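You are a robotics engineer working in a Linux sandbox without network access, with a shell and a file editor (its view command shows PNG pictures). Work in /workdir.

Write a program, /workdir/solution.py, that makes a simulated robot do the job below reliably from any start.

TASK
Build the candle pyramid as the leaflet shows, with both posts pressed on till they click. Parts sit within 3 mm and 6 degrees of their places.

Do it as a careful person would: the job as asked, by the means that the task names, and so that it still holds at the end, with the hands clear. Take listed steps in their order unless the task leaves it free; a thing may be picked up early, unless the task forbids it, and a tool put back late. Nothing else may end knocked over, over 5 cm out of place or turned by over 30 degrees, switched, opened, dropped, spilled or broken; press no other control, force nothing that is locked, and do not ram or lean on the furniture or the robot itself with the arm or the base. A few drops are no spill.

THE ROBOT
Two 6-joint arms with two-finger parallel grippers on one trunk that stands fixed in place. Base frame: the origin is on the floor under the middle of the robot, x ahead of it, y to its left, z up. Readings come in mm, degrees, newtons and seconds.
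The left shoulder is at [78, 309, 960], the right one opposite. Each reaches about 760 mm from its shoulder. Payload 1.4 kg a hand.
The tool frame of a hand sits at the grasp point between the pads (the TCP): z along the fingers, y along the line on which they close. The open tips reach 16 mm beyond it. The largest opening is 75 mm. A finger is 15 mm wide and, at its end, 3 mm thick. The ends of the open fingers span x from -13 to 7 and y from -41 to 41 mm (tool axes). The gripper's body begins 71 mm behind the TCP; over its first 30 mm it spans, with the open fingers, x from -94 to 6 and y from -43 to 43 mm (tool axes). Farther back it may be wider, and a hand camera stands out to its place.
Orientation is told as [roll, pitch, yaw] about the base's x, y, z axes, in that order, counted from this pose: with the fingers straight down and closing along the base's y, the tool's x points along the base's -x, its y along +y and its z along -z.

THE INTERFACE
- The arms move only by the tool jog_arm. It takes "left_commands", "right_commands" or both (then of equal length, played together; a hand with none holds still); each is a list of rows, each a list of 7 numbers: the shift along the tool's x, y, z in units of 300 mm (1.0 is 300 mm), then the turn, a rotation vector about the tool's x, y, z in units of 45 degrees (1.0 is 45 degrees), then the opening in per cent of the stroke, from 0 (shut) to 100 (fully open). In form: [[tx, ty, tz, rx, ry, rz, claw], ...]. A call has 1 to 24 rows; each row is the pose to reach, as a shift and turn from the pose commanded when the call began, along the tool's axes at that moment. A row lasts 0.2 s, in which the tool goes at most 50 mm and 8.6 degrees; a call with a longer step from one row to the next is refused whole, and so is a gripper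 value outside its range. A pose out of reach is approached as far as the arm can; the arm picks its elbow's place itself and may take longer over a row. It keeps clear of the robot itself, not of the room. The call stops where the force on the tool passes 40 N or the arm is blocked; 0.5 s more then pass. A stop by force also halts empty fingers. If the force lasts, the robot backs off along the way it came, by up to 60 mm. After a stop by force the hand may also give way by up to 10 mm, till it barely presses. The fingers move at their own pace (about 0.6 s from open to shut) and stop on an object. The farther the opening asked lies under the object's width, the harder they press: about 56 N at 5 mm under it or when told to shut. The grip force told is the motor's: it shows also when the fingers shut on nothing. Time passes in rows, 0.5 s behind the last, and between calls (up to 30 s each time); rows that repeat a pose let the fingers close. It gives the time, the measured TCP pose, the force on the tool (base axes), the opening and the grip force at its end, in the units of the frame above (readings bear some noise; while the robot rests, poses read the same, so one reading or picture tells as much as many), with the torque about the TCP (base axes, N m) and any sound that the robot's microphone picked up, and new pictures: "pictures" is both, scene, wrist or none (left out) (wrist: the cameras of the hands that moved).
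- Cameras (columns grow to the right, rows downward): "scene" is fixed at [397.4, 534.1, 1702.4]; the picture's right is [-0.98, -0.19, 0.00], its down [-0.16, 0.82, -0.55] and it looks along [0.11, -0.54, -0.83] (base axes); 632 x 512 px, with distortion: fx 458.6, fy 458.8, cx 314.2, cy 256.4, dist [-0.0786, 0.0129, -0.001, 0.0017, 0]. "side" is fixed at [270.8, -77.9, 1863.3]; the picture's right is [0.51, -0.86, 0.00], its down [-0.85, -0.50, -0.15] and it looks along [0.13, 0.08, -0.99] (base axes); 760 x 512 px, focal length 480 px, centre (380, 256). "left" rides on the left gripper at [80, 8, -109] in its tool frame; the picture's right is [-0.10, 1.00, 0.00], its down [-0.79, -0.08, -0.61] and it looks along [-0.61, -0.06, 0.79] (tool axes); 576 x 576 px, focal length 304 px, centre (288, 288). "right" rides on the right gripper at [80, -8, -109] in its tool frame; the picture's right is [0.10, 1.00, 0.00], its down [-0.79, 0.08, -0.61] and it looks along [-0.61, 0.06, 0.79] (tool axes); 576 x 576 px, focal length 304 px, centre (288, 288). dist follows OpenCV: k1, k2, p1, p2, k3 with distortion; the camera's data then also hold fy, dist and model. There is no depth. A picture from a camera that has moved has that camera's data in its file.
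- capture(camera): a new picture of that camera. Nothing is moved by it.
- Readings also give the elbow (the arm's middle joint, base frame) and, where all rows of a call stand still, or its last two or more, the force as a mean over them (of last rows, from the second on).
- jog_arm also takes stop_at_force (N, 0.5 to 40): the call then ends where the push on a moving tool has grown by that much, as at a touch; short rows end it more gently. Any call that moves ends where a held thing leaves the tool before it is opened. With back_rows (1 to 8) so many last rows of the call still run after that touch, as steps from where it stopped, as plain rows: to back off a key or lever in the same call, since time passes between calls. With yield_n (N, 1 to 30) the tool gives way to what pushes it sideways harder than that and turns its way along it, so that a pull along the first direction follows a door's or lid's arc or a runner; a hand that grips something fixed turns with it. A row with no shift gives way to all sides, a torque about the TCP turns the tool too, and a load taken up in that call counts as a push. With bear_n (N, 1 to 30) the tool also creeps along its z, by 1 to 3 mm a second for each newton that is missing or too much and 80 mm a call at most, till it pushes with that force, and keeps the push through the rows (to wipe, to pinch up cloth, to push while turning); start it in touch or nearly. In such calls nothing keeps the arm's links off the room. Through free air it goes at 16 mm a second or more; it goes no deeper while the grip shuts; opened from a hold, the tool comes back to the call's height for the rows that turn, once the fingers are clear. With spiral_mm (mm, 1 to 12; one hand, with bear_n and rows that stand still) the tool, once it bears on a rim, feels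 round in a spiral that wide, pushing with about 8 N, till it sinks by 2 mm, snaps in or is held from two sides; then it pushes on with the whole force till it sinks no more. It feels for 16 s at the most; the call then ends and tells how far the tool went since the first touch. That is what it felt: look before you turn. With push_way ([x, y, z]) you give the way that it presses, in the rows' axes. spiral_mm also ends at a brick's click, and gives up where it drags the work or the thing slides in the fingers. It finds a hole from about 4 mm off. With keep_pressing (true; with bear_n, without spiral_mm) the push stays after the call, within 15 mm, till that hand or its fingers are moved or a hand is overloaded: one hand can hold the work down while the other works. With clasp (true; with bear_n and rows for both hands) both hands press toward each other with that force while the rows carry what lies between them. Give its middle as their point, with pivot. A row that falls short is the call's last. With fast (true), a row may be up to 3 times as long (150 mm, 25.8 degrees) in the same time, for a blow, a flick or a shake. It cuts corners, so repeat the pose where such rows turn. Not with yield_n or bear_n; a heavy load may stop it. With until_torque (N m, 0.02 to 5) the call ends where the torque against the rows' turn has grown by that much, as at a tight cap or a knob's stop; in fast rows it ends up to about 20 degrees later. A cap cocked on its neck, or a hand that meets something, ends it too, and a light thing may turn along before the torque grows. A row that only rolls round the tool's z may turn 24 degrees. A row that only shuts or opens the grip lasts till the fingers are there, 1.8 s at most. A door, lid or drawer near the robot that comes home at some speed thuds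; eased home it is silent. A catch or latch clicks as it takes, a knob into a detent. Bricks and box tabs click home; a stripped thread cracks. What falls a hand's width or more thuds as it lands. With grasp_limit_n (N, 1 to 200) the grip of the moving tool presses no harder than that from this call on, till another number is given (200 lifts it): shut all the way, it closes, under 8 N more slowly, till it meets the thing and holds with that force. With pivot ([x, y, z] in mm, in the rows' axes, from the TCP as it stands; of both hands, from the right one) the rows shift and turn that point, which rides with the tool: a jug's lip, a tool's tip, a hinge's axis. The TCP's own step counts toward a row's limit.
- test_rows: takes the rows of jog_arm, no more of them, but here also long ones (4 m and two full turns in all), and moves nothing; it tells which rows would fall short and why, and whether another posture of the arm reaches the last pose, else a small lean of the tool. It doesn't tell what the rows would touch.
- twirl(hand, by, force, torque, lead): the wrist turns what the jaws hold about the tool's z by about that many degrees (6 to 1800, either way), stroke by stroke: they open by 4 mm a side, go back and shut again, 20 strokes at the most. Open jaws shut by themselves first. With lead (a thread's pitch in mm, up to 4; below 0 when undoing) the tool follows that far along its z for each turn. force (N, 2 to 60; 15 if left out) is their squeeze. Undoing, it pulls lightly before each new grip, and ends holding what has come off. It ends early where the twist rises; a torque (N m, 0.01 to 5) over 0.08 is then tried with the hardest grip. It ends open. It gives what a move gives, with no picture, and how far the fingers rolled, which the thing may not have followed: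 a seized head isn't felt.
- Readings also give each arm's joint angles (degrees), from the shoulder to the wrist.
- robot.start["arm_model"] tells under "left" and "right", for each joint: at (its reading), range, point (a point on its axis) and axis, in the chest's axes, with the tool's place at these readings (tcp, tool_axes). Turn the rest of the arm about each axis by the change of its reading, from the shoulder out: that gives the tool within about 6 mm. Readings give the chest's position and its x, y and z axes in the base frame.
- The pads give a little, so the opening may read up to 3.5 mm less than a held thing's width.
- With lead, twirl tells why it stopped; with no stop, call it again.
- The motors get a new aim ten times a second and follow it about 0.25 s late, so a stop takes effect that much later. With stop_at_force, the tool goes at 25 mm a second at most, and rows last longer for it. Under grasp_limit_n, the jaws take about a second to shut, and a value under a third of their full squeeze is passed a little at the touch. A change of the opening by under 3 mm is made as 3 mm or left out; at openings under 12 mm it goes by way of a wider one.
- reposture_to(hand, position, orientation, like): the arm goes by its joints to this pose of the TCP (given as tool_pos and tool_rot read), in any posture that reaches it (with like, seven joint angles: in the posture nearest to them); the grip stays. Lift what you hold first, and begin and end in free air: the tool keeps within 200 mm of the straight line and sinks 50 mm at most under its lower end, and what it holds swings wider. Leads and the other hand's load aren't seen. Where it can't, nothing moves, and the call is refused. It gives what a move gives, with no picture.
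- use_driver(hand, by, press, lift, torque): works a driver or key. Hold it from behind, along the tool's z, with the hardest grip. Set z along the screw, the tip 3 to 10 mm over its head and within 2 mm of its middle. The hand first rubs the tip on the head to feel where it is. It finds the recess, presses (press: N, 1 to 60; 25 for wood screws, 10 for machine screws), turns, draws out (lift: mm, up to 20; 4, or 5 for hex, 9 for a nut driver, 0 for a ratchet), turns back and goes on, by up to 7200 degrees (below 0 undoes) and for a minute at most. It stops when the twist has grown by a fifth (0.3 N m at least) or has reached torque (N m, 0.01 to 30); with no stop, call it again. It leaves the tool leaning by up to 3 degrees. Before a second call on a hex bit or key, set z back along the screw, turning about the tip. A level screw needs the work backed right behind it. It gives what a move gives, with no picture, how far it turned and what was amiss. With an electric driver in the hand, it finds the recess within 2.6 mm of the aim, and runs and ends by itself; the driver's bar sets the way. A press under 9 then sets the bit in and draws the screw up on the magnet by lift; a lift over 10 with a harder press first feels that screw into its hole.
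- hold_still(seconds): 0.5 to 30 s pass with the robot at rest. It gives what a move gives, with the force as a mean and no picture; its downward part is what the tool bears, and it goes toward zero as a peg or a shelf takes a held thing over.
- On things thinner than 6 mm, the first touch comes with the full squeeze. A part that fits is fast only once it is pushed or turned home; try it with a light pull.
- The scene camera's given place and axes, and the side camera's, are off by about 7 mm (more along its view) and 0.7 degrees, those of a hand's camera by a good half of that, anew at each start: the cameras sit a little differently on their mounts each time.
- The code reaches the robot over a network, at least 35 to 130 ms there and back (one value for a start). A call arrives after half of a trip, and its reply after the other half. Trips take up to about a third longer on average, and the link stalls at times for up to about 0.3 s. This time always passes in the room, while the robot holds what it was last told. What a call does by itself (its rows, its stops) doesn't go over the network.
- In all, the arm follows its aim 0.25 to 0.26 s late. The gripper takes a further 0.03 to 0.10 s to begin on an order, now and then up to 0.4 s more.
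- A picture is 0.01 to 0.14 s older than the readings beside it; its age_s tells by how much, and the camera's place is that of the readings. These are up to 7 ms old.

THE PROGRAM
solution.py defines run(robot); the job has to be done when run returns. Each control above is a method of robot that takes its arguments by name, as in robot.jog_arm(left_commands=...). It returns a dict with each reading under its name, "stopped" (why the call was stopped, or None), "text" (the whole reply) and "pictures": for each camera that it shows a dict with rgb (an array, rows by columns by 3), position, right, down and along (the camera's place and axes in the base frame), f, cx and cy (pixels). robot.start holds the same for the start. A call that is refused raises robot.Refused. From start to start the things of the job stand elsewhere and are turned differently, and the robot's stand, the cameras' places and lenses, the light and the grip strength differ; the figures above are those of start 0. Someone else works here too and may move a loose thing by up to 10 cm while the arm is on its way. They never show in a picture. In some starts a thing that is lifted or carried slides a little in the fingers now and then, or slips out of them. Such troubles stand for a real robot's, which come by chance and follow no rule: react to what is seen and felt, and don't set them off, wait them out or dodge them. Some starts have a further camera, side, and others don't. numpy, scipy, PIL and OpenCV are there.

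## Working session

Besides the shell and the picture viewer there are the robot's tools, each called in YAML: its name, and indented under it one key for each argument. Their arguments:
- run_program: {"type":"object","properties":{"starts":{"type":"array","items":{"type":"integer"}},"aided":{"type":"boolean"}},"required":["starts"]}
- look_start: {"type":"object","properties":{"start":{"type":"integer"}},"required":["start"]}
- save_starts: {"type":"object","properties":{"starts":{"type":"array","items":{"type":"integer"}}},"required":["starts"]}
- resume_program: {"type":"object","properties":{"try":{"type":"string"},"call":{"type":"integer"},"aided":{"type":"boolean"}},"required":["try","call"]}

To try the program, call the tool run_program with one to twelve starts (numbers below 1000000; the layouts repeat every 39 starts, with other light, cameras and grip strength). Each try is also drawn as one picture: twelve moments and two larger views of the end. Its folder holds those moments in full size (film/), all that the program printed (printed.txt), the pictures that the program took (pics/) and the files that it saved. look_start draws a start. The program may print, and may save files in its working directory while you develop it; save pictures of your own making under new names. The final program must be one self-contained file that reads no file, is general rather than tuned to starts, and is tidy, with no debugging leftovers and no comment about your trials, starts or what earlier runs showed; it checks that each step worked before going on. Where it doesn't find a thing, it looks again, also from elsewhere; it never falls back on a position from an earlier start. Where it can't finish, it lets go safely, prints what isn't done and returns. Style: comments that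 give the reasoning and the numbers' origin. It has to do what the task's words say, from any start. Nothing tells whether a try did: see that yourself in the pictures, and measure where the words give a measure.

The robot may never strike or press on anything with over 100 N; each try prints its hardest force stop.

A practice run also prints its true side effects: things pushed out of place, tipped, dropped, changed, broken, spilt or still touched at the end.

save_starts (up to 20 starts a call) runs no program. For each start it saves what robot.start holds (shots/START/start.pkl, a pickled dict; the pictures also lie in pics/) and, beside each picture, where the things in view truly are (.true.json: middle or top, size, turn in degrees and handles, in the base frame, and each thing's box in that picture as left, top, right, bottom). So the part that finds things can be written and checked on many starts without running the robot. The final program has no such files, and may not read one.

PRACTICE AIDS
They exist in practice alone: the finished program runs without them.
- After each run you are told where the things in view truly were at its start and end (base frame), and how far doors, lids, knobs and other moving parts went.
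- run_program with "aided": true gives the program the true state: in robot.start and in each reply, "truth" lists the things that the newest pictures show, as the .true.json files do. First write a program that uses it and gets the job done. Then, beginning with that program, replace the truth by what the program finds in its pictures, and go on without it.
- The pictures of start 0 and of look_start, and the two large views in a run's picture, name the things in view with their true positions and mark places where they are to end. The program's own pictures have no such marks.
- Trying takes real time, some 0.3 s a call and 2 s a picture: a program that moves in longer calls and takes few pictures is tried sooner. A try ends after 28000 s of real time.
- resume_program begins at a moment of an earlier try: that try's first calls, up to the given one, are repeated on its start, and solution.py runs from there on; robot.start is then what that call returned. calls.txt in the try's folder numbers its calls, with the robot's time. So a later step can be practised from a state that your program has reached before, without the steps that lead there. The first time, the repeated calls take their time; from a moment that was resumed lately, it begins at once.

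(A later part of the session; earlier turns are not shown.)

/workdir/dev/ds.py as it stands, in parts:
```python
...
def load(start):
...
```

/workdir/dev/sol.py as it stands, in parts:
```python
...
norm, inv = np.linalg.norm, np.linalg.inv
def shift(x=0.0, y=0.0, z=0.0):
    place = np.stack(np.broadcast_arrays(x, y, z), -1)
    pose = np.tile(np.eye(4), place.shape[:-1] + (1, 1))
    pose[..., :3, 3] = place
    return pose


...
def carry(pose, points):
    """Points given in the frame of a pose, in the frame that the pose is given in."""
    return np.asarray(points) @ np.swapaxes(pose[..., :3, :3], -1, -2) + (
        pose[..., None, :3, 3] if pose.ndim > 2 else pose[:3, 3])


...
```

run_program:
  starts: [169,172,178,180,197,213,223,232]
  aided: true

```text
start 169: the program ran to its end; ended at 1510 s after 896 calls; force stops 0; side effects: none; picture: runs/035_start169/film.png
truly, at the start (base frame, mm): pyramid base middle [374.0, -43.0, 761.0], turned -92.0 degrees; brass candle cup middle [233.0, 369.0, 755.0], turned -168.0 degrees; pyramid candle middle [297.0, 311.0, 786.0], turned -85.0 degrees; brass candle cup middle [251.0, 245.0, 762.0], turned -147.0 degrees; pyramid candle middle [301.0, 252.0, 786.0], turned -85.0 degrees; brass candle cup middle [388.0, 111.0, 762.0], turned 177.0 degrees; pyramid candle middle [306.0, 192.0, 786.0], turned -85.0 degrees; brass candle cup middle [213.0, 50.0, 753.0], turned -95.0 degrees; pyramid candle middle [311.0, 132.0, 786.0], turned -85.0 degrees; turntable middle [257.0, -251.0, 769.0], turned -86.0 degrees; carol singer middle [231.0, -346.0, 775.0], turned -86.0 degrees; carol singer middle [266.0, -400.0, 775.0], turned -25.0 degrees; carol singer middle [324.0, -398.0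, 775.0], turned -140.0 degrees; cross bar middle [364.0, -303.0, 758.0], turned -86.0 degrees; spindle middle [464.0, -378.0, 839.0], turned -86.0 degrees; fan wheel middle [428.0, 232.0, 768.0], turned -85.0 degrees
truly, at the end (base frame, mm): pyramid base middle [374.0, -43.0, 761.0], turned -92.0 degrees; brass candle cup middle [446.0, 9.0, 775.0], turned 96.0 degrees; pyramid candle middle [446.0, 9.0, 811.0], turned -126.0 degrees; brass candle cup middle [302.0, -96.0, 775.0], turned -36.0 degrees; pyramid candle middle [302.0, -96.0, 811.0], turned -128.0 degrees; brass candle cup middle [306.0, 15.0, 775.0], turned 164.0 degrees; pyramid candle middle [306.0, 15.0, 811.0], turned -100.0 degrees; brass candle cup middle [442.0, -101.0, 775.0], turned -140.0 degrees; pyramid candle middle [441.0, -101.0, 811.0], turned -123.0 degrees; turntable middle [374.0, -44.0, 788.0], turned -71.0 degrees; carol singer middle [399.0, -66.0, 801.0], turned -97.0 degrees; carol singer middle [343.0, -54.0, 801.0], turned 62.0 degrees; carol singer middle [380.0, -11.0, 801.0], turned -70.0 degrees; cross bar middle [375.0, -44.0, 921.0], turned 88.0 degrees; spindle middle [375.0, -44.0, 878.0], turned -31.0 degrees; fan wheel middle [377.0, -43.0, 972.0], turned -124.0 degrees
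Looking again, as the cup is not where it was.
The candle pyramid is built.
896 JUDGE worst 3.0 2 turned post unseen
calls 897 pics 285 real 2150 cpu 187

start 172: the program ran to its end; ended at 1235 s after 745 calls; force stops 0; side effects: none; picture: runs/035_start172/film.png
truly, at the start (base frame, mm): pyramid base middle [343.0, -25.0, 761.0], turned 179.0 degrees; brass candle cup middle [180.0, 356.0, 753.0], turned 129.0 degrees; pyramid candle middle [295.0, 315.0, 786.0], turned -90.0 degrees; brass candle cup middle [225.0, 255.0, 762.0], turned -90.0 degrees; pyramid candle middle [295.0, 255.0, 786.0], turned -90.0 degrees; brass candle cup middle [195.0, 136.0, 762.0], turned 61.0 degrees; pyramid candle middle [295.0, 195.0, 786.0], turned -90.0 degrees; brass candle cup middle [194.0, 64.0, 753.0], turned -66.0 degrees; pyramid candle middle [295.0, 135.0, 786.0], turned -90.0 degrees; turntable middle [223.0, -246.0, 769.0], turned -44.0 degrees; carol singer middle [331.0, -184.0, 775.0], turned -11.0 degrees; carol singer middle [282.0, -371.0, 775.0], turned 106.0 degrees; carol singer middle [400.0, -385.0, 775.0], turned -25.0 degrees; cross bar middle [386.0, -270.0, 758.0], turned -101.0 degrees; spindle middle [435.0, -384.0, 839.0], turned -94.0 degrees; fan wheel middle [420.0, 225.0, 768.0], turned -90.0 degrees
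truly, at the end (base frame, mm): pyramid base middle [343.0, -25.0, 761.0], turned 179.0 degrees; brass candle cup middle [287.0, -94.0, 775.0], turned 145.0 degrees; pyramid candle middle [289.0, 46.0, 811.0], turned -138.0 degrees; brass candle cup middle [397.0, -96.0, 775.0], turned -153.0 degrees; pyramid candle middle [287.0, -94.0, 811.0], turned -146.0 degrees; brass candle cup middle [289.0, 46.0, 775.0], turned 41.0 degrees; pyramid candle middle [397.0, -96.0, 811.0], turned -99.0 degrees; brass candle cup middle [399.0, 45.0, 775.0], turned -24.0 degrees; pyramid candle middle [399.0, 45.0, 811.0], turned -93.0 degrees; turntable middle [343.0, -25.0, 788.0], turned -28.0 degrees; carol singer middle [376.0, -24.0, 801.0], turned -8.0 degrees; carol singer middle [327.0, -54.0, 801.0], turned -140.0 degrees; carol singer middle [326.0, 4.0, 801.0], turned -152.0 degrees; cross bar middle [344.0, -26.0, 921.0], turned 179.0 degrees; spindle middle [344.0, -26.0, 878.0], turned -42.0 degrees; fan wheel middle [345.0, -27.0, 972.0], turned -125.0 degrees
The candle pyramid is built.
745 JUDGE worst 2.8 2 turned post unseen
calls 746 pics 233 real 1723 cpu 126

start 178: the program ran to its end; ended at 1573 s after 826 calls; force stops 0; side effects: none; picture: runs/035_start178/film.png
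truly, at the start (base frame, mm): pyramid base middle [510.0, -40.0, 761.0], turned -90.0 degrees; brass candle cup middle [375.0, 315.0, 762.0], turned -90.0 degrees; pyramid candle middle [445.0, 315.0, 786.0], turned -90.0 degrees; brass candle cup middle [375.0, 255.0, 762.0], turned -90.0 degrees; pyramid candle middle [445.0, 255.0, 786.0], turned -90.0 degrees; brass candle cup middle [555.0, 91.0, 756.0], turned -31.0 degrees; pyramid candle middle [445.0, 195.0, 786.0], turned -90.0 degrees; brass candle cup middle [350.0, 1.0, 753.0], turned -95.0 degrees; pyramid candle middle [445.0, 135.0, 786.0], turned -90.0 degrees; turntable middle [402.0, -247.0, 769.0], turned -90.0 degrees; carol singer middle [416.0, -438.0, 766.0], turned 81.0 degrees; carol singer middle [529.0, -157.0, 762.0], turned -147.0 degrees; carol singer middle [467.0, -379.0, 775.0], turned -159.0 degrees; cross bar middle [505.0, -305.0, 758.0], turned -90.0 degrees; spindle middle [600.0, -386.0, 839.0], turned -90.0 degrees; fan wheel middle [570.0, 225.0, 768.0], turned -90.0 degrees
truly, at the end (base frame, mm): pyramid base middle [510.0, -40.0, 761.0], turned -90.0 degrees; brass candle cup middle [441.0, 15.0, 775.0], turned -120.0 degrees; pyramid candle middle [441.0, 15.0, 811.0], turned -136.0 degrees; brass candle cup middle [580.0, 15.0, 775.0], turned -111.0 degrees; pyramid candle middle [581.0, 15.0, 811.0], turned -109.0 degrees; brass candle cup middle [580.0, -95.0, 775.0], turned 26.0 degrees; pyramid candle middle [440.0, -95.0, 811.0], turned -126.0 degrees; brass candle cup middle [440.0, -95.0, 775.0], turned -76.0 degrees; pyramid candle middle [580.0, -95.0, 811.0], turned -117.0 degrees; turntable middle [510.0, -40.0, 788.0], turned -79.0 degrees; carol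 singer middle [478.0, -47.0, 801.0], turned 119.0 degrees; carol singer middle [532.0, -66.0, 801.0], turned 93.0 degrees; carol singer middle [521.0, -9.0, 801.0], turned -92.0 degrees; cross bar middle [511.0, -41.0, 921.0], turned -90.0 degrees; spindle middle [511.0, -41.0, 878.0], turned -42.0 degrees; fan wheel middle [512.0, -42.0, 972.0], turned -116.0 degrees
Looking again, as the cup is not where it was.
The candle pyramid is built.
826 JUDGE worst 2.8 2 turned post unseen
calls 827 pics 252 real 2174 cpu 214

start 180: the program ran to its end; ended at 1695 s after 902 calls; force stops 0; side effects: none; picture: runs/035_start180/film.png
truly, at the start (base frame, mm): pyramid base middle [560.0, 5.0, 761.0], turned 173.0 degrees; brass candle cup middle [400.0, 428.0, 755.0], turned 146.0 degrees; pyramid candle middle [445.0, 365.0, 786.0], turned -90.0 degrees; brass candle cup middle [375.0, 305.0, 762.0], turned -90.0 degrees; pyramid candle middle [445.0, 305.0, 786.0], turned -90.0 degrees; brass candle cup middle [375.0, 245.0, 762.0], turned -90.0 degrees; pyramid candle middle [445.0, 245.0, 786.0], turned -90.0 degrees; brass candle cup middle [358.0, 95.0, 753.0], turned -163.0 degrees; pyramid candle middle [445.0, 185.0, 786.0], turned -90.0 degrees; turntable middle [392.0, -198.0, 769.0], turned 163.0 degrees; carol singer middle [357.0, -366.0, 775.0], turned 64.0 degrees; carol singer middle [573.0, -415.0, 749.0], turned -1.0 degrees; carol singer middle [462.0, -408.0, 749.0], turned 179.0 degrees; cross bar middle [505.0, -255.0, 758.0], turned -90.0 degrees; spindle middle [600.0, -336.0, 839.0], turned -90.0 degrees; fan wheel middle [578.0, 328.0, 768.0], turned 104.0 degrees
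truly, at the end (base frame, mm): pyramid base middle [560.0, 5.0, 761.0], turned 173.0 degrees; brass candle cup middle [623.0, 68.0, 775.0], turned -120.0 degrees; pyramid candle middle [498.0, -58.0, 811.0], turned -137.0 degrees; brass candle cup middle [513.0, 81.0, 775.0], turned -120.0 degrees; pyramid candle middle [623.0, 68.0, 811.0], turned -113.0 degrees; brass candle cup middle [498.0, -58.0, 775.0], turned -109.0 degrees; pyramid candle middle [513.0, 80.0, 811.0], turned -105.0 degrees; brass candle cup middle [607.0, -71.0, 775.0], turned 166.0 degrees; pyramid candle middle [606.0, -71.0, 811.0], turned -125.0 degrees; turntable middle [560.0, 5.0, 788.0], turned -176.0 degrees; carol singer middle [533.0, -13.0, 801.0], turned 107.0 degrees; carol singer middle [558.0, 38.0, 801.0], turned 98.0 degrees; carol singer middle [590.0, -9.0, 801.0], turned -57.0 degrees; cross bar middle [560.0, 5.0, 921.0], turned 173.0 degrees; spindle middle [560.0, 6.0, 878.0], turned -47.0 degrees; fan wheel middle [560.0, 6.0, 972.0], turned 73.0 degrees
Looking again, as the left arm stopped: the cup has slipped out.
Looking again, as the cup is not where it was.
The candle pyramid is built.
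902 JUDGE worst 1.6 2 turned post unseen
calls 903 pics 278 real 2286 cpu 217

start 197: the program ran to its end; ended at 1483 s after 859 calls; force stops 0; side effects: none; picture: runs/035_start197/film.png
truly, at the start (base frame, mm): pyramid base middle [391.0, 81.0, 761.0], turned -90.0 degrees; brass candle cup middle [225.0, 305.0, 756.0], turned -116.0 degrees; pyramid candle middle [345.0, 415.0, 786.0], turned -90.0 degrees; brass candle cup middle [298.0, 354.0, 762.0], turned -19.0 degrees; pyramid candle middle [345.0, 355.0, 786.0], turned -90.0 degrees; brass candle cup middle [227.0, 198.0, 756.0], turned 103.0 degrees; pyramid candle middle [345.0, 295.0, 786.0], turned -90.0 degrees; brass candle cup middle [305.0, 231.0, 762.0], turned -90.0 degrees; pyramid candle middle [345.0, 235.0, 786.0], turned -90.0 degrees; turntable middle [302.0, -147.0, 769.0], turned -90.0 degrees; carol singer middle [245.0, -250.0, 775.0], turned -135.0 degrees; carol singer middle [452.0, -243.0, 775.0], turned 130.0 degrees; carol singer middle [456.0, -336.0, 766.0], turned 99.0 degrees; cross bar middle [405.0, -205.0, 758.0], turned -90.0 degrees; spindle middle [500.0, -286.0, 839.0], turned -90.0 degrees; fan wheel middle [470.0, 325.0, 768.0], turned -90.0 degrees
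truly, at the end (base frame, mm): pyramid base middle [391.0, 81.0, 761.0], turned -91.0 degrees; brass candle cup middle [462.0, 135.0, 775.0], turned -79.0 degrees; pyramid candle middle [462.0, 135.0, 811.0], turned -142.0 degrees; brass candle cup middle [321.0, 137.0, 775.0], turned -63.0 degrees; pyramid candle middle [321.0, 27.0, 811.0], turned -152.0 degrees; brass candle cup middle [460.0, 26.0, 775.0], turned -155.0 degrees; pyramid candle middle [460.0, 26.0, 811.0], turned -120.0 degrees; brass candle cup middle [320.0, 27.0, 775.0], turned -32.0 degrees; pyramid candle middle [321.0, 137.0, 811.0], turned -104.0 degrees; turntable middle [391.0, 81.0, 788.0], turned -64.0 degrees; carol singer middle [418.0, 63.0, 801.0], turned -81.0 degrees; carol singer middle [362.0, 67.0, 801.0], turned 132.0 degrees; carol singer middle [393.0, 114.0, 801.0], turned -154.0 degrees; cross bar middle [392.0, 81.0, 921.0], turned -91.0 degrees; spindle middle [392.0, 81.0, 878.0], turned -41.0 degrees; fan wheel middle [393.0, 82.0, 972.0], turned -123.0 degrees
Looking again, as the cup is not where it was.
The candle pyramid is built.
859 JUDGE worst 2.2 2 turned post unseen
calls 860 pics 273 real 2126 cpu 210

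start 213: the program ran to its end; ended at 1307 s after 739 calls; force stops 0; side effects: none; picture: runs/035_start213/film.png
truly, at the start (base frame, mm): pyramid base middle [589.0, 72.0, 761.0], turned -90.0 degrees; brass candle cup middle [546.0, 458.0, 756.0], turned 111.0 degrees; pyramid candle middle [495.0, 415.0, 786.0], turned -90.0 degrees; brass candle cup middle [436.0, 364.0, 762.0], turned 1.0 degrees; pyramid candle middle [495.0, 355.0, 786.0], turned -90.0 degrees; brass candle cup middle [425.0, 295.0, 762.0], turned -90.0 degrees; pyramid candle middle [495.0, 295.0, 786.0], turned -90.0 degrees; brass candle cup middle [422.0, 140.0, 753.0], turned 38.0 degrees; pyramid candle middle [495.0, 235.0, 786.0], turned -90.0 degrees; turntable middle [396.0, -163.0, 769.0], turned -42.0 degrees; carol singer middle [574.0, -362.0, 750.0], turned -4.0 degrees; carol singer middle [603.0, -289.0, 775.0], turned 69.0 degrees; carol singer middle [395.0, -294.0, 775.0], turned 4.0 degrees; cross bar middle [555.0, -205.0, 758.0], turned -90.0 degrees; spindle middle [650.0, -286.0, 839.0], turned -90.0 degrees; fan wheel middle [620.0, 325.0, 768.0], turned -90.0 degrees
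truly, at the end (base frame, mm): pyramid base middle [589.0, 72.0, 761.0], turned -90.0 degrees; brass candle cup middle [659.0, 17.0, 775.0], turned 10.0 degrees; pyramid candle middle [519.0, 17.0, 811.0], turned -134.0 degrees; brass candle cup middle [659.0, 127.0, 775.0], turned -24.0 degrees; pyramid candle middle [518.0, 127.0, 811.0], turned -120.0 degrees; brass candle cup middle [519.0, 17.0, 775.0], turned -109.0 degrees; pyramid candle middle [660.0, 17.0, 811.0], turned -113.0 degrees; brass candle cup middle [519.0, 127.0, 775.0], turned 40.0 degrees; pyramid candle middle [659.0, 127.0, 811.0], turned -90.0 degrees; turntable middle [589.0, 72.0, 788.0], turned -5.0 degrees; carol singer middle [619.0, 86.0, 801.0], turned 83.0 degrees; carol singer middle [586.0, 39.0, 801.0], turned 127.0 degrees; carol singer middle [562.0, 91.0, 801.0], turned 37.0 degrees; cross bar middle [589.0, 72.0, 921.0], turned -90.0 degrees; spindle middle [589.0, 71.0, 878.0], turned -55.0 degrees; fan wheel middle [591.0, 70.0, 972.0], turned -117.0 degrees
The candle pyramid is built.
739 JUDGE worst 2.8 2 turned post unseen
calls 740 pics 219 real 1917 cpu 165

start 223: the program ran to its end; ended at 1548 s after 838 calls; force stops 0; side effects: none; picture: runs/035_start223/film.png
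truly, at the start (base frame, mm): pyramid base middle [547.0, 59.0, 761.0], turned -96.0 degrees; brass candle cup middle [330.0, 459.0, 753.0], turned 117.0 degrees; pyramid candle middle [445.0, 415.0, 786.0], turned -90.0 degrees; brass candle cup middle [397.0, 377.0, 762.0], turned -51.0 degrees; pyramid candle middle [445.0, 355.0, 786.0], turned -90.0 degrees; brass candle cup middle [365.0, 185.0, 753.0], turned -17.0 degrees; pyramid candle middle [445.0, 295.0, 786.0], turned -90.0 degrees; brass candle cup middle [372.0, 85.0, 753.0], turned 57.0 degrees; pyramid candle middle [445.0, 235.0, 786.0], turned -90.0 degrees; turntable middle [402.0, -147.0, 769.0], turned -90.0 degrees; carol singer middle [453.0, -249.0, 775.0], turned 137.0 degrees; carol singer middle [400.0, -320.0, 775.0], turned -59.0 degrees; carol singer middle [327.0, -317.0, 766.0], turned 62.0 degrees; cross bar middle [505.0, -205.0, 758.0], turned -90.0 degrees; spindle middle [600.0, -286.0, 839.0], turned -90.0 degrees; fan wheel middle [570.0, 325.0, 768.0], turned -90.0 degrees
truly, at the end (base frame, mm): pyramid base middle [547.0, 59.0, 761.0], turned -96.0 degrees; brass candle cup middle [483.0, 121.0, 775.0], turned 66.0 degrees; pyramid candle middle [483.0, 121.0, 811.0], turned -127.0 degrees; brass candle cup middle [472.0, 11.0, 775.0], turned -68.0 degrees; pyramid candle middle [611.0, -4.0, 811.0], turned -129.0 degrees; brass candle cup middle [611.0, -4.0, 775.0], turned -50.0 degrees; pyramid candle middle [623.0, 107.0, 811.0], turned -109.0 degrees; brass candle cup middle [623.0, 106.0, 775.0], turned 76.0 degrees; pyramid candle middle [472.0, 11.0, 811.0], turned -114.0 degrees; turntable middle [547.0, 58.0, 788.0], turned -37.0 degrees; carol singer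 middle [580.0, 55.0, 801.0], turned 133.0 degrees; carol singer middle [528.0, 32.0, 801.0], turned -18.0 degrees; carol singer middle [535.0, 88.0, 801.0], turned 87.0 degrees; cross bar middle [548.0, 58.0, 921.0], turned -96.0 degrees; spindle middle [548.0, 59.0, 878.0], turned -60.0 degrees; fan wheel middle [549.0, 59.0, 972.0], turned -110.0 degrees
Looking again, as the left arm stopped: the turntable has slipped out.
Looking again, as the fingers missed the bar.
The candle pyramid is built.
838 JUDGE worst 2.0 2 turned post unseen
calls 839 pics 259 real 2064 cpu 189

start 232: the program ran to its end; ended at 1251 s after 721 calls; force stops 0; side effects: none; picture: runs/035_start232/film.png
truly, at the start (base frame, mm): pyramid base middle [608.0, 18.0, 761.0], turned -93.0 degrees; brass candle cup middle [577.0, 393.0, 762.0], turned -177.0 degrees; pyramid candle middle [495.0, 365.0, 786.0], turned -90.0 degrees; brass candle cup middle [504.0, 407.0, 753.0], turned 87.0 degrees; pyramid candle middle [495.0, 305.0, 786.0], turned -90.0 degrees; brass candle cup middle [398.0, 82.0, 753.0], turned -115.0 degrees; pyramid candle middle [495.0, 245.0, 786.0], turned -90.0 degrees; brass candle cup middle [398.0, 245.0, 762.0], turned -129.0 degrees; pyramid candle middle [495.0, 185.0, 786.0], turned -90.0 degrees; turntable middle [424.0, -199.0, 769.0], turned 98.0 degrees; carol singer middle [534.0, -312.0, 775.0], turned 28.0 degrees; carol singer middle [483.0, -388.0, 766.0], turned -179.0 degrees; carol singer middle [408.0, -301.0, 775.0], turned -47.0 degrees; cross bar middle [591.0, -278.0, 758.0], turned 83.0 degrees; spindle middle [650.0, -336.0, 839.0], turned -90.0 degrees; fan wheel middle [620.0, 275.0, 768.0], turned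 -90.0 degrees
truly, at the end (base frame, mm): pyramid base middle [608.0, 19.0, 761.0], turned -93.0 degrees; brass candle cup middle [540.0, 77.0, 775.0], turned 140.0 degrees; pyramid candle middle [681.0, 70.0, 811.0], turned -128.0 degrees; brass candle cup middle [534.0, -33.0, 775.0], turned 134.0 degrees; pyramid candle middle [540.0, 77.0, 811.0], turned -124.0 degrees; brass candle cup middle [681.0, 69.0, 775.0], turned -102.0 degrees; pyramid candle middle [534.0, -33.0, 811.0], turned -117.0 degrees; brass candle cup middle [675.0, -40.0, 775.0], turned -169.0 degrees; pyramid candle middle [675.0, -40.0, 811.0], turned -116.0 degrees; turntable middle [608.0, 18.0, 788.0], turned 119.0 degrees; carol singer middle [607.0, -15.0, 801.0], turned 69.0 degrees; carol singer middle [637.0, 34.0, 801.0], turned -140.0 degrees; carol singer middle [580.0, 35.0, 801.0], turned -58.0 degrees; cross bar middle [608.0, 18.0, 921.0], turned 87.0 degrees; spindle middle [609.0, 18.0, 878.0], turned -47.0 degrees; fan wheel middle [609.0, 17.0, 972.0], turned -107.0 degrees
The candle pyramid is built.
721 JUDGE worst 2.2 2 turned post unseen
calls 722 pics 209 real 1825 cpu 114
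```

```bash
cd /workdir; cp -r src dev/src_ctx8; cat dev/d3.py; for r in runs/035_start*; do echo $r; grep -n -A3 "centre" $r/trace.txt | head -8; done
```

```text
from bank import *
K=Bank('034_start178');B=K.B=K.state(227);B.things.remove(B.loose(TURNTABLE)[0])
P=[K.pic(i) for i in K.caps if 242<i<=299]
m=recognise(P[:18],TURNTABLE,np.array([472,-182,744.5]),B.things)
for h in (None,m.pose):
    r=recognise(P,TURNTABLE,np.array([466.4,-176.9,744.5]),B.things,h);print(r.middle(),lean(r.pose),r.score)
for run in ['031_start0','031_start1']+['034_start%d'%s for s in (158,162,169,174,193)]:
    L=pickle.load(open(folder(run)+'/log.pkl','rb'));T=L[-1][2]['truth'];b=[t for t in T if t['name']=='pyramid base'][0];Bi=inv(shift(*b['centre'][:2],740)@turn('z',(b['yaw']+90+90)%180-90))
    print(run,b['yaw'],[(t['name'][:5],carry(Bi,t['centre']).round(1).tolist(),t['tilt'],t['size']) if t['name']=='fan wheel' else (t['name'][:5],carry(Bi,t['centre']).round(1).tolist(),t['tilt']) for t in T if t['name'] in('turntable','cross bar','spindle','fan wheel')])
runs/035_start169
590:876   centre [-1.5 -1.7] [2.7 1.2 0.1 3.2 2.4 0.7]
591-881   track 0.54
592-881   sits fan [-0.3 -2.7 0.6] 1.99 0.60 230
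593-881 == None call 881
runs/035_start172
492:727   centre [-0.2 -1.0] [1.1 -0.5 4.6 0.9 0.8 -0.3]
493-732   track 0.58
494-732   sits fan [1.1 -0.0 0.3] 1.30 0.60 229
495-732 == None call 732
runs/035_start178
505:807   centre [-1.3 -0.3] [2.7 0.1 0.4 2.3 1.8 0.8]
506-812   track 0.57
507-812   sits fan [0.7 0.4 0.3] 0.20 0.69 223
508-812 == None call 812
runs/035_start180
536:884   centre [-0.4 -1.1] [2.0 1.8 -0.4 -0.2 -0.4 0.8]
537-889   track 0.64
538-889   sits fan [-0.0 0.4 0.1] 1.27 0.68 223
539-889 == None call 889
runs/035_start197
542:841   centre [-0.3 1.2] [-0.3 -2.3 1.8 1.1 2.1 -0.2]
543-846   track 0.55
544-846   sits fan [-0.5 -0.8 0.3] 0.76 0.59 230
545-846 == None call 846
runs/035_start213
460:721   centre [-1.7 -0.1] [2.9 0.6 -0.9 0.5 2.6 0.0]
461-726   track 0.60
462-726   sits fan [0.4 -0.5 0.2] 0.35 0.58 158
463-726 == None call 726
runs/035_start223
500:819   centre [0.3 -0.9] [-0.2 0.2 1.5 1.1 1.6 0.5]
501-824   track 0.71
502-824   sits fan [-0.1 -1.2 1.0] 0.92 0.64 156
503-824 == None call 824
runs/035_start232
466:704   centre [0.8 1.6] [-0.3 -2.4 0.5 1.4 2.7 -0.5]
467-709   track 0.64
468-709   sits fan [0.6 0.6 1.7] 1.12 0.61 233
469-709 == None call 709
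```

```bash
cd /workdir; cat src/30_shapes.py
```

```text
# --------------------------------------------------------------------------------------------
# The things' shapes. Sizes are in mm, measured by fitting these outlines to calibrated pictures.
# --------------------------------------------------------------------------------------------

TABLE, TRAY = 740.0, 749.0
# The slab that the arms stand on overhangs the table. Its size is as test_rows tells it.
SLAB_FRONT, SLAB_LEVELS = 160.0, np.array([795.0, 857.0])


def slab_distance(points):
    x, _, z = np.moveaxis(points, -1, 0)
    return np.hypot(np.maximum(x - SLAB_FRONT, 0), z - np.clip(z, *SLAB_LEVELS))


def behind_slab(points, eyes, margin):
    """Which sight lines pass through the slab, or within a margin before it."""
    ways = eyes - points
    parts = np.clip((SLAB_LEVELS - points[..., 2:]) / (ways[..., 2:] + 1e-9), 0, 1)
    return (points[..., :1] + parts * ways[..., :1] < SLAB_FRONT + margin).any(-1) & (
        points[..., 2] < SLAB_LEVELS[1])


def lathe(*profile, at=(0, 0), rims=(), drawn=True):
    """A turned piece: (radius, height) from the bottom up. Rims are further circles that show,
    such as a bore's mouth. A piece that is not drawn only hides things and is kept clear of."""
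    return np.array(profile, float), np.array([*at, 0.0]), rims, drawn


class Kind:
    """A shape, with its z axis up and its origin under it, prepared for drawing its outline.

    marks are heights on the axis around which, out to about patch, the thing shows a colour.
    rests are the leans at which it lies on flat ground, and props typical ones at which it lies
    with one side up on something else."""

    def __init__(self, name, pieces, colour=None, marks=(), patch=6, rests=(0,), props=(),
                 block=None, period=0):
        self.name, self.colour, self.marks, self.patch = name, colour, marks, patch
        self.rests, self.props = rests, props
        self.passing = 0.36 if colour == "brass" else 0.5  # as a score; gleam hides many edges
        self.period = period  # degrees after which the shape repeats about z; 0 if it is round
        cones, flanks, creases = [], [], []
        for profile, at, rims, drawn in pieces:
            for (r0, z0), (r1, z1) in zip(profile, profile[1:]):
                if z1 > z0:
                    slope = (r1 - r0) / (z1 - z0)
                    cones.append((*at[:2], z0, z1, r0, slope))
                    count = drawn * int((z1 - z0) ** 0.75 * 0.8 + 0.3)
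                    flanks += [(*at[:2], z0 + rise, r0 + slope * rise, slope)
                               for rise in (np.arange(count) + 0.5) * (z1 - z0) / max(count, 1)]
            sides = np.diff(np.r_[[[0, profile[0, 1]]], profile, [[0, profile[-1, 1]]]], axis=0)
            normals = sides[:, ::-1] * [1, -1] / norm(sides, axis=1)[:, None]
            if drawn:
                creases += [self.crease(at, *corner, *normals[i:i + 2])
                            for i, corner in enumerate(profile)]
            creases += [self.crease(at, *rim, (0, 1), (0, -1)) for rim in rims]
        if block:
            creases += self.block_edges(np.array(block, float))
        self.cones, self.flanks = np.array(cones), np.reshape(flanks, (-1, 5))
        self.creases = np.concatenate(creases) if creases else np.zeros((0, 4, 3))
        self.height = self.cones[:, 3].max()
        self.radii = self.cones[:, 4] + np.maximum(
            self.cones[:, 5] * (self.cones[:, 3] - self.cones[:, 2]), 0)
        self.radius = (norm(self.cones[:, :2], axis=1) + self.radii).max()
        # Points all over the surface, to keep a carried thing clear of others.
        self.skin = np.concatenate([
            circle(radius, 6 + int(radius / 2.5), z) + (x, y, 0) for x, y, z0, z1, r0, slope in cones
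            for z in np.linspace(z0, z1, 2 + int((z1 - z0) / 20))
            for radius in np.arange(r0 + slope * (z - z0), 0, -25)])

    def rise(self, tilt):
        """The origin's height over the ground at a lean."""
        return max(-carry(turn("y", tilt), self.skin)[:, 2].min(), 0)

    @staticmethod
    def crease(at, radius, height, below, above):
        """Points of a circle, each with its tangent and the normals of the faces that meet there."""
        out, up = circle(1, int(10 * np.sqrt(radius))), np.array([0, 0, 1.0])
        return np.stack([at + radius * out + height * up, np.cross(up, out),
                         below[0] * out + below[1] * up, above[0] * out + above[1] * up], 1)

    @staticmethod
    def block_edges(size):
        edges, axes = [], np.eye(3)
        for i, j, k in ((0, 1, 2), (1, 2, 0), (2, 0, 1)):
            for a, b in ((1, 1), (1, -1), (-1, 1), (-1, -1)):
                middle = (a * axes[j] + b * axes[k] + axes[2]) * size / 2
                edges.append([(middle + axes[i] * size * part, axes[i] * a * b, a * axes[j], b * axes[k])
                              for part in np.linspace(-0.45, 0.45, int(size[i] ** 0.65))])
        return edges

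    def outline(self, eye):
        """Points and tangents of the edges that face an eye: creases and the cones' contours."""
        points, tangents, first, second = np.swapaxes(self.creases, 0, 1)
        faces = ((eye - points) * first).sum(1) > 0, ((eye - points) * second).sum(1) > 0
        convex = (np.cross(first, second) * tangents).sum(1) * np.where(self.period == 180, 0, 1) <= 1e-9
        sharp = (first * second).sum(1) < 0.85
        keep = (faces[0] ^ faces[1]) & convex | faces[0] & faces[1] & sharp
        toward = eye - self.flanks[:, :3]
        radius, slope = self.flanks[:, 3:4], self.flanks[:, 4:5]
        cosine = (radius + slope * toward[:, 2:]) / norm(toward[:, :2], axis=1, keepdims=True)
        grazed = abs(cosine[:, 0]) < 1
        points, tangents = [points[keep]], [tangents[keep]]
        for side in (-1, 1):
            angle = np.radians(bearing(toward)) + side * np.arccos(np.clip(cosine[:, 0], -1, 1))
            out = np.c_[np.cos(angle), np.sin(angle), 0 * angle]
            points.append((self.flanks[:, :3] + radius * out)[grazed])
            tangents.append((slope * out + [0, 0, 1])[grazed])
        return np.concatenate(points), np.concatenate(tangents)


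RINGS = [(70, 55), (70, -55), (-70, 55), (-70, -55)]
POST_PEGS = [(0, 70), (0, -70)]
SINGER_PEGS = circle(33, 3)[:, :2]

BASE = Kind("base", [
    lathe((108, 6), (108, 18.7), (105, 22)),
    lathe((15.7, 22), (15.7, 27.5), (2.9, 27.5), (2.9, 40.4), (1.3, 42)),
    *[lathe((15.55, 22), (15.55, 30), at=at, rims=[(12.3, 30)]) for at in RINGS],
    *[lathe((4, 22), (4, 34.5), (2.5, 36), at=at) for at in POST_PEGS]],
    "brass", marks=[27], patch=13, period=180)
CUP = Kind("cup", [lathe((10.3, 0), (10.3, 9), (17, 11), (17, 13), (9.6, 13), (9.6, 27.3),
                         rims=[(8, 27.3)])],
           "brass", marks=[13], patch=14, rests=(0, 54, 115), props=[28])
SINGER = Kind("singer", [lathe((9.5, 0), (8.8, 28.5), (5, 33.5), (6.8, 37.5), (6.4, 43.5), (8.4, 43.5),
                               (8.4, 44.6), (5.9, 44.6), (5.9, 51.8), rims=[(8.8, 28.5)])],
              "red", marks=[6, 18], patch=9, rests=(0, 90), props=[60])
CANDLE = Kind("candle", [lathe((7, 0), (7, 62.5), (2, 72.7)), lathe((1, 72), (1, 78), drawn=False)],
              "brass", marks=[24, 40, 56], rests=(0, 90))
TURNTABLE = Kind("turntable", [
    lathe((50, 1.5), (50, 6.6)), lathe((8.8, 6.6), (8.8, 39.6), rims=[(6.8, 39.6)]),
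    *[lathe((2.7, 6.6), (2.7, 14.7), (1.7, 15.7), at=at) for at in SINGER_PEGS]],
    "green", marks=[6], patch=40, props=(12, 28), period=120)
POST = Kind("post", [lathe((9.9, 0), (9.9, 32), (7.5, 35.5), (9.9, 40.5), (7.5, 46.5), (9.9, 50.2),
                           (9.9, 150.3), (3.85, 150.3), (3.85, 167), (1.9, 170))],
            "wood", marks=[60, 90, 120, 145], rests=(0, 90), props=[12])
BAR = Kind("bar", [
    lathe((7.3, 13.5), (7.3, 18), rims=[(5.8, 18)]),
    *[lathe((11.5, 0), (11.5, 13.5), at=(0, y), drawn=False, rims=[(4.15, 13.5)] * (abs(y) == 70))
      for y in (-76, -70, -52, -35, -17, 0, 17, 35, 52, 70, 76)]],
    "brass", marks=[17], block=(24, 172, 13.5), period=180)
SPINDLE = Kind("spindle", [lathe((2.35, 0), (2.35, 150), (6.8, 150), (6.8, 165.8), (2.2, 165.8),
                                 (2.2, 178.5), (1.1, 180.5))],
               "brass", marks=[158], rests=(0, 88))
FAN = Kind("fan", [lathe((13.7, 11.5), (13.7, 17.3), (8.6, 20.2), (8.6, 35.3), (4.9, 39.6)),
                   lathe((83, 0), (83, 11), drawn=False)], "red", marks=[18, 30], patch=10, props=[10])
# The slender things come standing in or on wooden holders, which stay on the trays.
HOLDERS = {CANDLE: Kind("holder", [lathe((12, 0), (12, 14), drawn=False)]),
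           POST: Kind("holder", [lathe((4, 0), (4, 13), drawn=False)]),
           SPINDLE: Kind("holder", [lathe((10.5, 0), (10.5, 40), drawn=False)])}


class Thing:
    def __init__(self, kind, pose):
        self.kind, self.pose = kind, pose
        self.score, self.seen = 0.0, 0  # from the last fit
        self.host = self.seat = None  # once built in: the thing that it sits on, and where

    def middle(self):
        return carry(self.pose, (0, 0, self.kind.height / 2))

    def extent(self):
        return np.hypot(self.kind.radius, self.kind.height / 2)

    def hides(self, points, eye):
        """Which points' sight lines cut one of the cones, shrunk so that its own edges stay."""
        lengths = norm(eye - points, axis=1, keepdims=True)
        way = (eye - points) / lengths
        close = norm(np.cross(self.middle() - points, way), axis=1) < self.extent()
        if close.any():
            x, y, z0, z1, r0, slope = self.kind.cones.T
            px, py, pz = carry(inv(self.pose), points[close]).T[..., None]
            dx, dy, dz = (way[close] @ self.pose[:3, :3] + 1e-9).T[..., None]
            ends = (z0 + 0.1 - pz) / dz, (z1 - 0.1 - pz) / dz
            enter = np.maximum(np.minimum(*ends), 0.3)
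            leave = np.minimum(np.maximum(*ends), lengths[close])
            px, py, r, dr = px - x, py - y, r0 - 0.35 + slope * (pz - z0), slope * dz
            a, b, c = dx * dx + dy * dy - dr * dr, px * dx + py * dy - r * dr, px * px + py * py - r * r
            inside = [(a * s + 2 * b) * s + c < 0
                      for s in (enter, leave, np.clip(-b / (a + 1e-12), enter, leave))]
            close[close] = (np.any(inside, 0) & (leave > enter)).any(1)
        return close

    def distance(self, points):
        """From points to the thing, its cones taken as cylinders; negative inside."""
        x, y, z0, z1 = self.kind.cones.T[:4]
        px, py, pz = carry(inv(self.pose), points).T[..., None]
        out, beyond = np.hypot(px - x, py - y) - self.kind.radii, np.maximum(z0 - pz, pz - z1)
        return (np.hypot(np.maximum(out, 0), np.maximum(beyond, 0))
                + np.minimum(np.maximum(out, beyond), 0)).min(1)


def hand_spheres(width):
    """Groups of spheres (x, y, z, radius) that fill the hand, in the tool frame: two fingers, the
    body, the wrist and the camera on its stalk. The fingers were measured in side views."""
    finger = []
    for z in (14.5, 9, 2, -7, -18, -31, -46, -62):
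        back, radius = [np.interp(z, (-62, -50, -10, 16), sizes)
                        for sizes in ((-90, -66, -30, -7), (13, 12.2, 3.7, 1.5))]
        finger += [(x, width / 2 + radius, z, radius)
                   for x in np.linspace(back + radius, 7 - radius, 4)]
    body = [(x, y, -85, 20) for x in (-77, -44, -11) for y in (-27, 0, 27)]
    wrist = [(-77, 0, -105, 16)] + [(-44, 0, z, 32) for z in (-115, -145, -175)]
    camera = [(x, 0, -122, 7) for x in (0, 15, 30, 45, 60)] + [(87, 0, -118, 24)]
    return [np.array(group) for group in (finger, np.multiply(finger, (1, -1, 1, 1)), body, wrist, camera)]


def arm_spheres(arm, q, width):
    """The hand's groups, the forearm and the wrist with its motor in the base frame, for one set
    of angles or a stack."""
    elbow, wrist, tool = arm.links(q)
    forearm = np.array([(x, 0, min(x, 60), 42) for x in (0, 50, 100, 150, 200, 245)])
    motors = np.array([(35, 0, 0, 40), (74, 0, 0, 40), (68, 0, 40, 36), (68, 0, 72, 39)])
    return [(carry(frame, group[:, :3]), group[:, 3]) for frame, group in
            zip([tool] * 5 + [elbow, wrist], hand_spheres(width) + [forearm, motors])]
```

```bash
cd /workdir/dev; cat > d5.py <<'E'
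import sys,pickle,glob
from sol import *
np.set_printoptions(precision=1,suppress=True,linewidth=200)
for d in [d for a in sys.argv[1:] for d in sorted(glob.glob('/workdir/runs/'+a+'*'))]:
    L=pickle.load(open(d+'/log.pkl','rb'));T=L[-1][2].get('truth')
    if not T: continue
    b=[t for t in T if t['name']=='pyramid base'][0];Bi=inv(shift(*b['centre'][:2],740))
    print(d[-12:],b['yaw'],b['centre'],[(t['name'][:5],carry(Bi,t['centre']).round(1).tolist(),t['tilt']) for t in T if t['name'] in('turntable','cross bar','spindle','fan wheel')])
print([t for t in T if t['name'] in('fan wheel','spindle')])
E
python d5.py 035; cat ../runs/035_start169/trace.txt | sed -n '/== spindle/,$p' | head -90
```

```text
035_start169 -92.0 [374.0, -43.0, 761.0] [('turnt', [0.0, -1.0, 48.0], 0), ('cross', [1.0, -1.0, 181.0], 0), ('spind', [1.0, -1.0, 138.0], 1), ('fan w', [3.0, 0.0, 232.0], 1)]
035_start172 179.0 [343.0, -25.0, 761.0] [('turnt', [0.0, 0.0, 48.0], 0), ('cross', [1.0, -1.0, 181.0], 0), ('spind', [1.0, -1.0, 138.0], 1), ('fan w', [2.0, -2.0, 232.0], 1)]
035_start178 -90.0 [510.0, -40.0, 761.0] [('turnt', [0.0, 0.0, 48.0], 0), ('cross', [1.0, -1.0, 181.0], 0), ('spind', [1.0, -1.0, 138.0], 1), ('fan w', [2.0, -2.0, 232.0], 1)]
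035_start180 173.0 [560.0, 5.0, 761.0] [('turnt', [0.0, 0.0, 48.0], 0), ('cross', [0.0, 0.0, 181.0], 0), ('spind', [0.0, 1.0, 138.0], 0), ('fan w', [0.0, 1.0, 232.0], 0)]
035_start197 -91.0 [391.0, 81.0, 761.0] [('turnt', [0.0, 0.0, 48.0], 0), ('cross', [1.0, 0.0, 181.0], 0), ('spind', [1.0, 0.0, 138.0], 1), ('fan w', [2.0, 1.0, 232.0], 1)]
035_start213 -90.0 [589.0, 72.0, 761.0] [('turnt', [0.0, 0.0, 48.0], 0), ('cross', [0.0, 0.0, 181.0], 0), ('spind', [0.0, -1.0, 138.0], 1), ('fan w', [2.0, -2.0, 232.0], 1)]
035_start223 -96.0 [547.0, 59.0, 761.0] [('turnt', [0.0, -1.0, 48.0], 0), ('cross', [1.0, -1.0, 181.0], 0), ('spind', [1.0, 0.0, 138.0], 0), ('fan w', [2.0, 0.0, 232.0], 0)]
035_start232 -93.0 [608.0, 19.0, 761.0] [('turnt', [0.0, -1.0, 48.0], 0), ('cross', [0.0, -1.0, 181.0], 0), ('spind', [1.0, -1.0, 138.0], 0), ('fan w', [1.0, -2.0, 232.0], 0)]
[{'name': 'spindle', 'centre': [609.0, 18.0, 878.0], 'size': [14.0, 14.0, 181.0], 'yaw': -47.0, 'tilt': 0, 'foot_top_z': [788.0, 969.0]}, {'name': 'fan wheel', 'centre': [609.0, 17.0, 972.0], 'size': [166.0, 159.0, 39.0], 'yaw': -107.0, 'tilt': 0, 'foot_top_z': [952.0, 993.0]}]
796 == spindle call 796
796 plan spindle [462.5 -377.7 838.5] 1.19 0.74
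796   right tilt 32.00 
803   locate [-1.1 -0.7 0.6] 0.60 839.10
806   locate [-0.6 -0.1 -0.4] 0.69 838.72
807   at [-1.4 0.6 -2.2 -0.9 0.3 -0.0]
808   width 13.00 13.60
815   load 0.71 [-1.9 -0.2 -0.2 0.3 -0.1 -0.2] 1
815   track 0.55 0.71 [-0.2 -0.3 0.5 -0.2 0.2 0.0]
815   look [-22.9 -4.5 172.7 1.3 0.5 1.0]
819   load 0.73 [-0.6 0.2 0.5 0.0 0.2 -0.0] 1
819   track 0.54 0.74 [0.0 -0.0 -0.1 -0.1 0.0 0.0]
819   look [-14.7 -1.5 162.3 0.4 0.6 0.7]
822   load 0.69 [-0.3 0.1 0.7 0.0 0.5 -0.0] 1
822   track 0.51 0.69 [-0.1 -0.1 0.0 -0.1 0.1 0.0]
822   look [-5.5 -1.4 156.3 -0.6 0.4 0.2]
823   mouth [-3.6 -2.5 4.4 -1.7 0.9 -0.1]
824   mouth [0.6 0.6 11.1 -0.8 -0.2 -0.0]
825   mouth [1.0 1.5 -1.1 -1.7 1.0 0.0]
826   sunk [0.1 1.4 -5.4 -2.1 1.5 0.1]
827   again [0.1 0.3 -10.8 -2.8 2.1 -0.1]
828   relaxed [0.5 0.4 -11.3 -2.8 2.1 0.0]
832   load 0.68 [1.8 -0.0 1.2 -0.3 -1.2 0.2] 1
832   track 0.54 0.71 [0.1 0.1 -0.1 -0.0 0.0 -0.0]
832   look [-0.4 2.0 45.8 0.6 -0.1 -0.0]
835   load 0.69 [-0.1 0.0 0.1 -0.0 0.1 0.0] 1
835   track 0.54 0.69 [-0.0 -0.0 0.1 0.0 -0.0 -0.0]
835   look [-0.7 -0.5 30.7 -0.1 -0.0 -0.2]
838   load 0.62 [-0.9 0.0 1.0 0.0 1.4 -0.0] 1
838   track 0.51 0.63 [-0.5 -0.6 0.1 -0.1 0.1 0.0]
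838   look [-2.0 -2.3 -0.1 -1.2 0.9 -0.2]
843   track 0.51
843   sits spindle [0.5 0.4 -0.1] 0.32 0.66 214
843 == fan call 843
843 plan fan [426.1 232.1 771.2] 0.19 0.67
843   left tilt 24.00 
849   locate [1.7 0.3 -1.7] 0.57 769.49
852   locate [0.4 0.7 -0.0] 0.44 769.47
853   at [-1.6 1.6 -1.5 0.4 0.5 0.1]
854   width 16.70 17.20
861   load 0.35 [5.9 0.2 -1.8 -0.1 -1.3 0.2] 6
861   track 0.57 0.41 [0.7 -1.0 -1.3 0.5 0.7 0.0]
861   look [-17.4 7.0 42.7 -2.1 1.0 -1.6]
865   load 0.39 [0.5 0.1 -0.8 0.2 -0.1 -0.0] 6
865   track 0.57 0.37 [0.4 -0.5 -0.8 0.6 0.5 0.0]
865   look [-7.4 1.9 34.4 -1.2 0.6 -0.3]
868   load 0.41 [-2.7 -0.3 4.5 0.5 1.4 -0.2] 6
868   track 0.54 0.44 [0.3 -0.3 -0.1 -0.2 -0.4 0.0]
868   look [-0.8 -4.2 24.2 -0.4 1.1 0.0]
869   mouth [1.0 -2.0 0.7 1.0 1.4 0.3]
870   sunk [-0.1 -0.6 -7.6 2.1 2.3 0.3]
871   again [0.1 -1.2 -14.3 2.9 2.5 0.3]
872   again [0.9 -0.4 -14.6 3.0 2.4 0.4]
873   again [0.2 -0.9 -14.9 2.9 2.7 0.3]
874   again [1.7 0.2 -15.5 3.0 2.7 0.5]
875   relaxed [1.2 -0.3 -15.2 3.0 2.8 0.5]
876   centre [-1.5 -1.7] [2.7 1.2 0.1 3.2 2.4 0.7]
881   track 0.54
881   sits fan [-0.3 -2.7 0.6] 1.99 0.60 230
881 == None call 881
891   turn 0 1.23
891   track 0.57
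891   sits turntable [0.3 0.3 0.5] 0.11 0.59 189
891   sits fan [-0.4 0.5 -1.1] 0.51 0.06 23
891   sits post [0.2 -0.5 -0.5] 0.90 0.54 156
891   sits post [-0.0 0.0 -0.2] 0.11 0.58 321
891   sits spindle [-1.4 -0.1 0.4] 0.22 0.74 114
891   sits candle [0.3 -0.8 -0.2] 0.53 0.69 94
891   sits candle [1.1 0.8 0.3] 0.67 0.66 85
891   sits candle [0.1 -0.5 1.2] 0.37 0.59 98
891   sits candle [-0.2 -0.9 -0.0] 0.75 0.63 101
891   sits bar [-0.4 0.8 0.2] 0.76 0.68 105
891   sits singer [1.2 0.1 0.6] 0.32 0.65 242
891   sits singer [-0.3 1.1 0.7] 0.66 0.71 347
891   sits singer [-0.1 -0.1 0.8] 0.25 0.66 345
891   sits cup [0.4 -0.4 -0.6] 0.88 0.57 242
891   sits cup [-0.6 -0.1 -0.3] 1.42 0.54 192
891   sits cup [0.6 0.7 0.6] 0.98 0.57 151
891   sits cup [0.4 -0.8 -0.2] 1.09 0.59 184
896 JUDGE worst 3.0 2 turned post unseen
```

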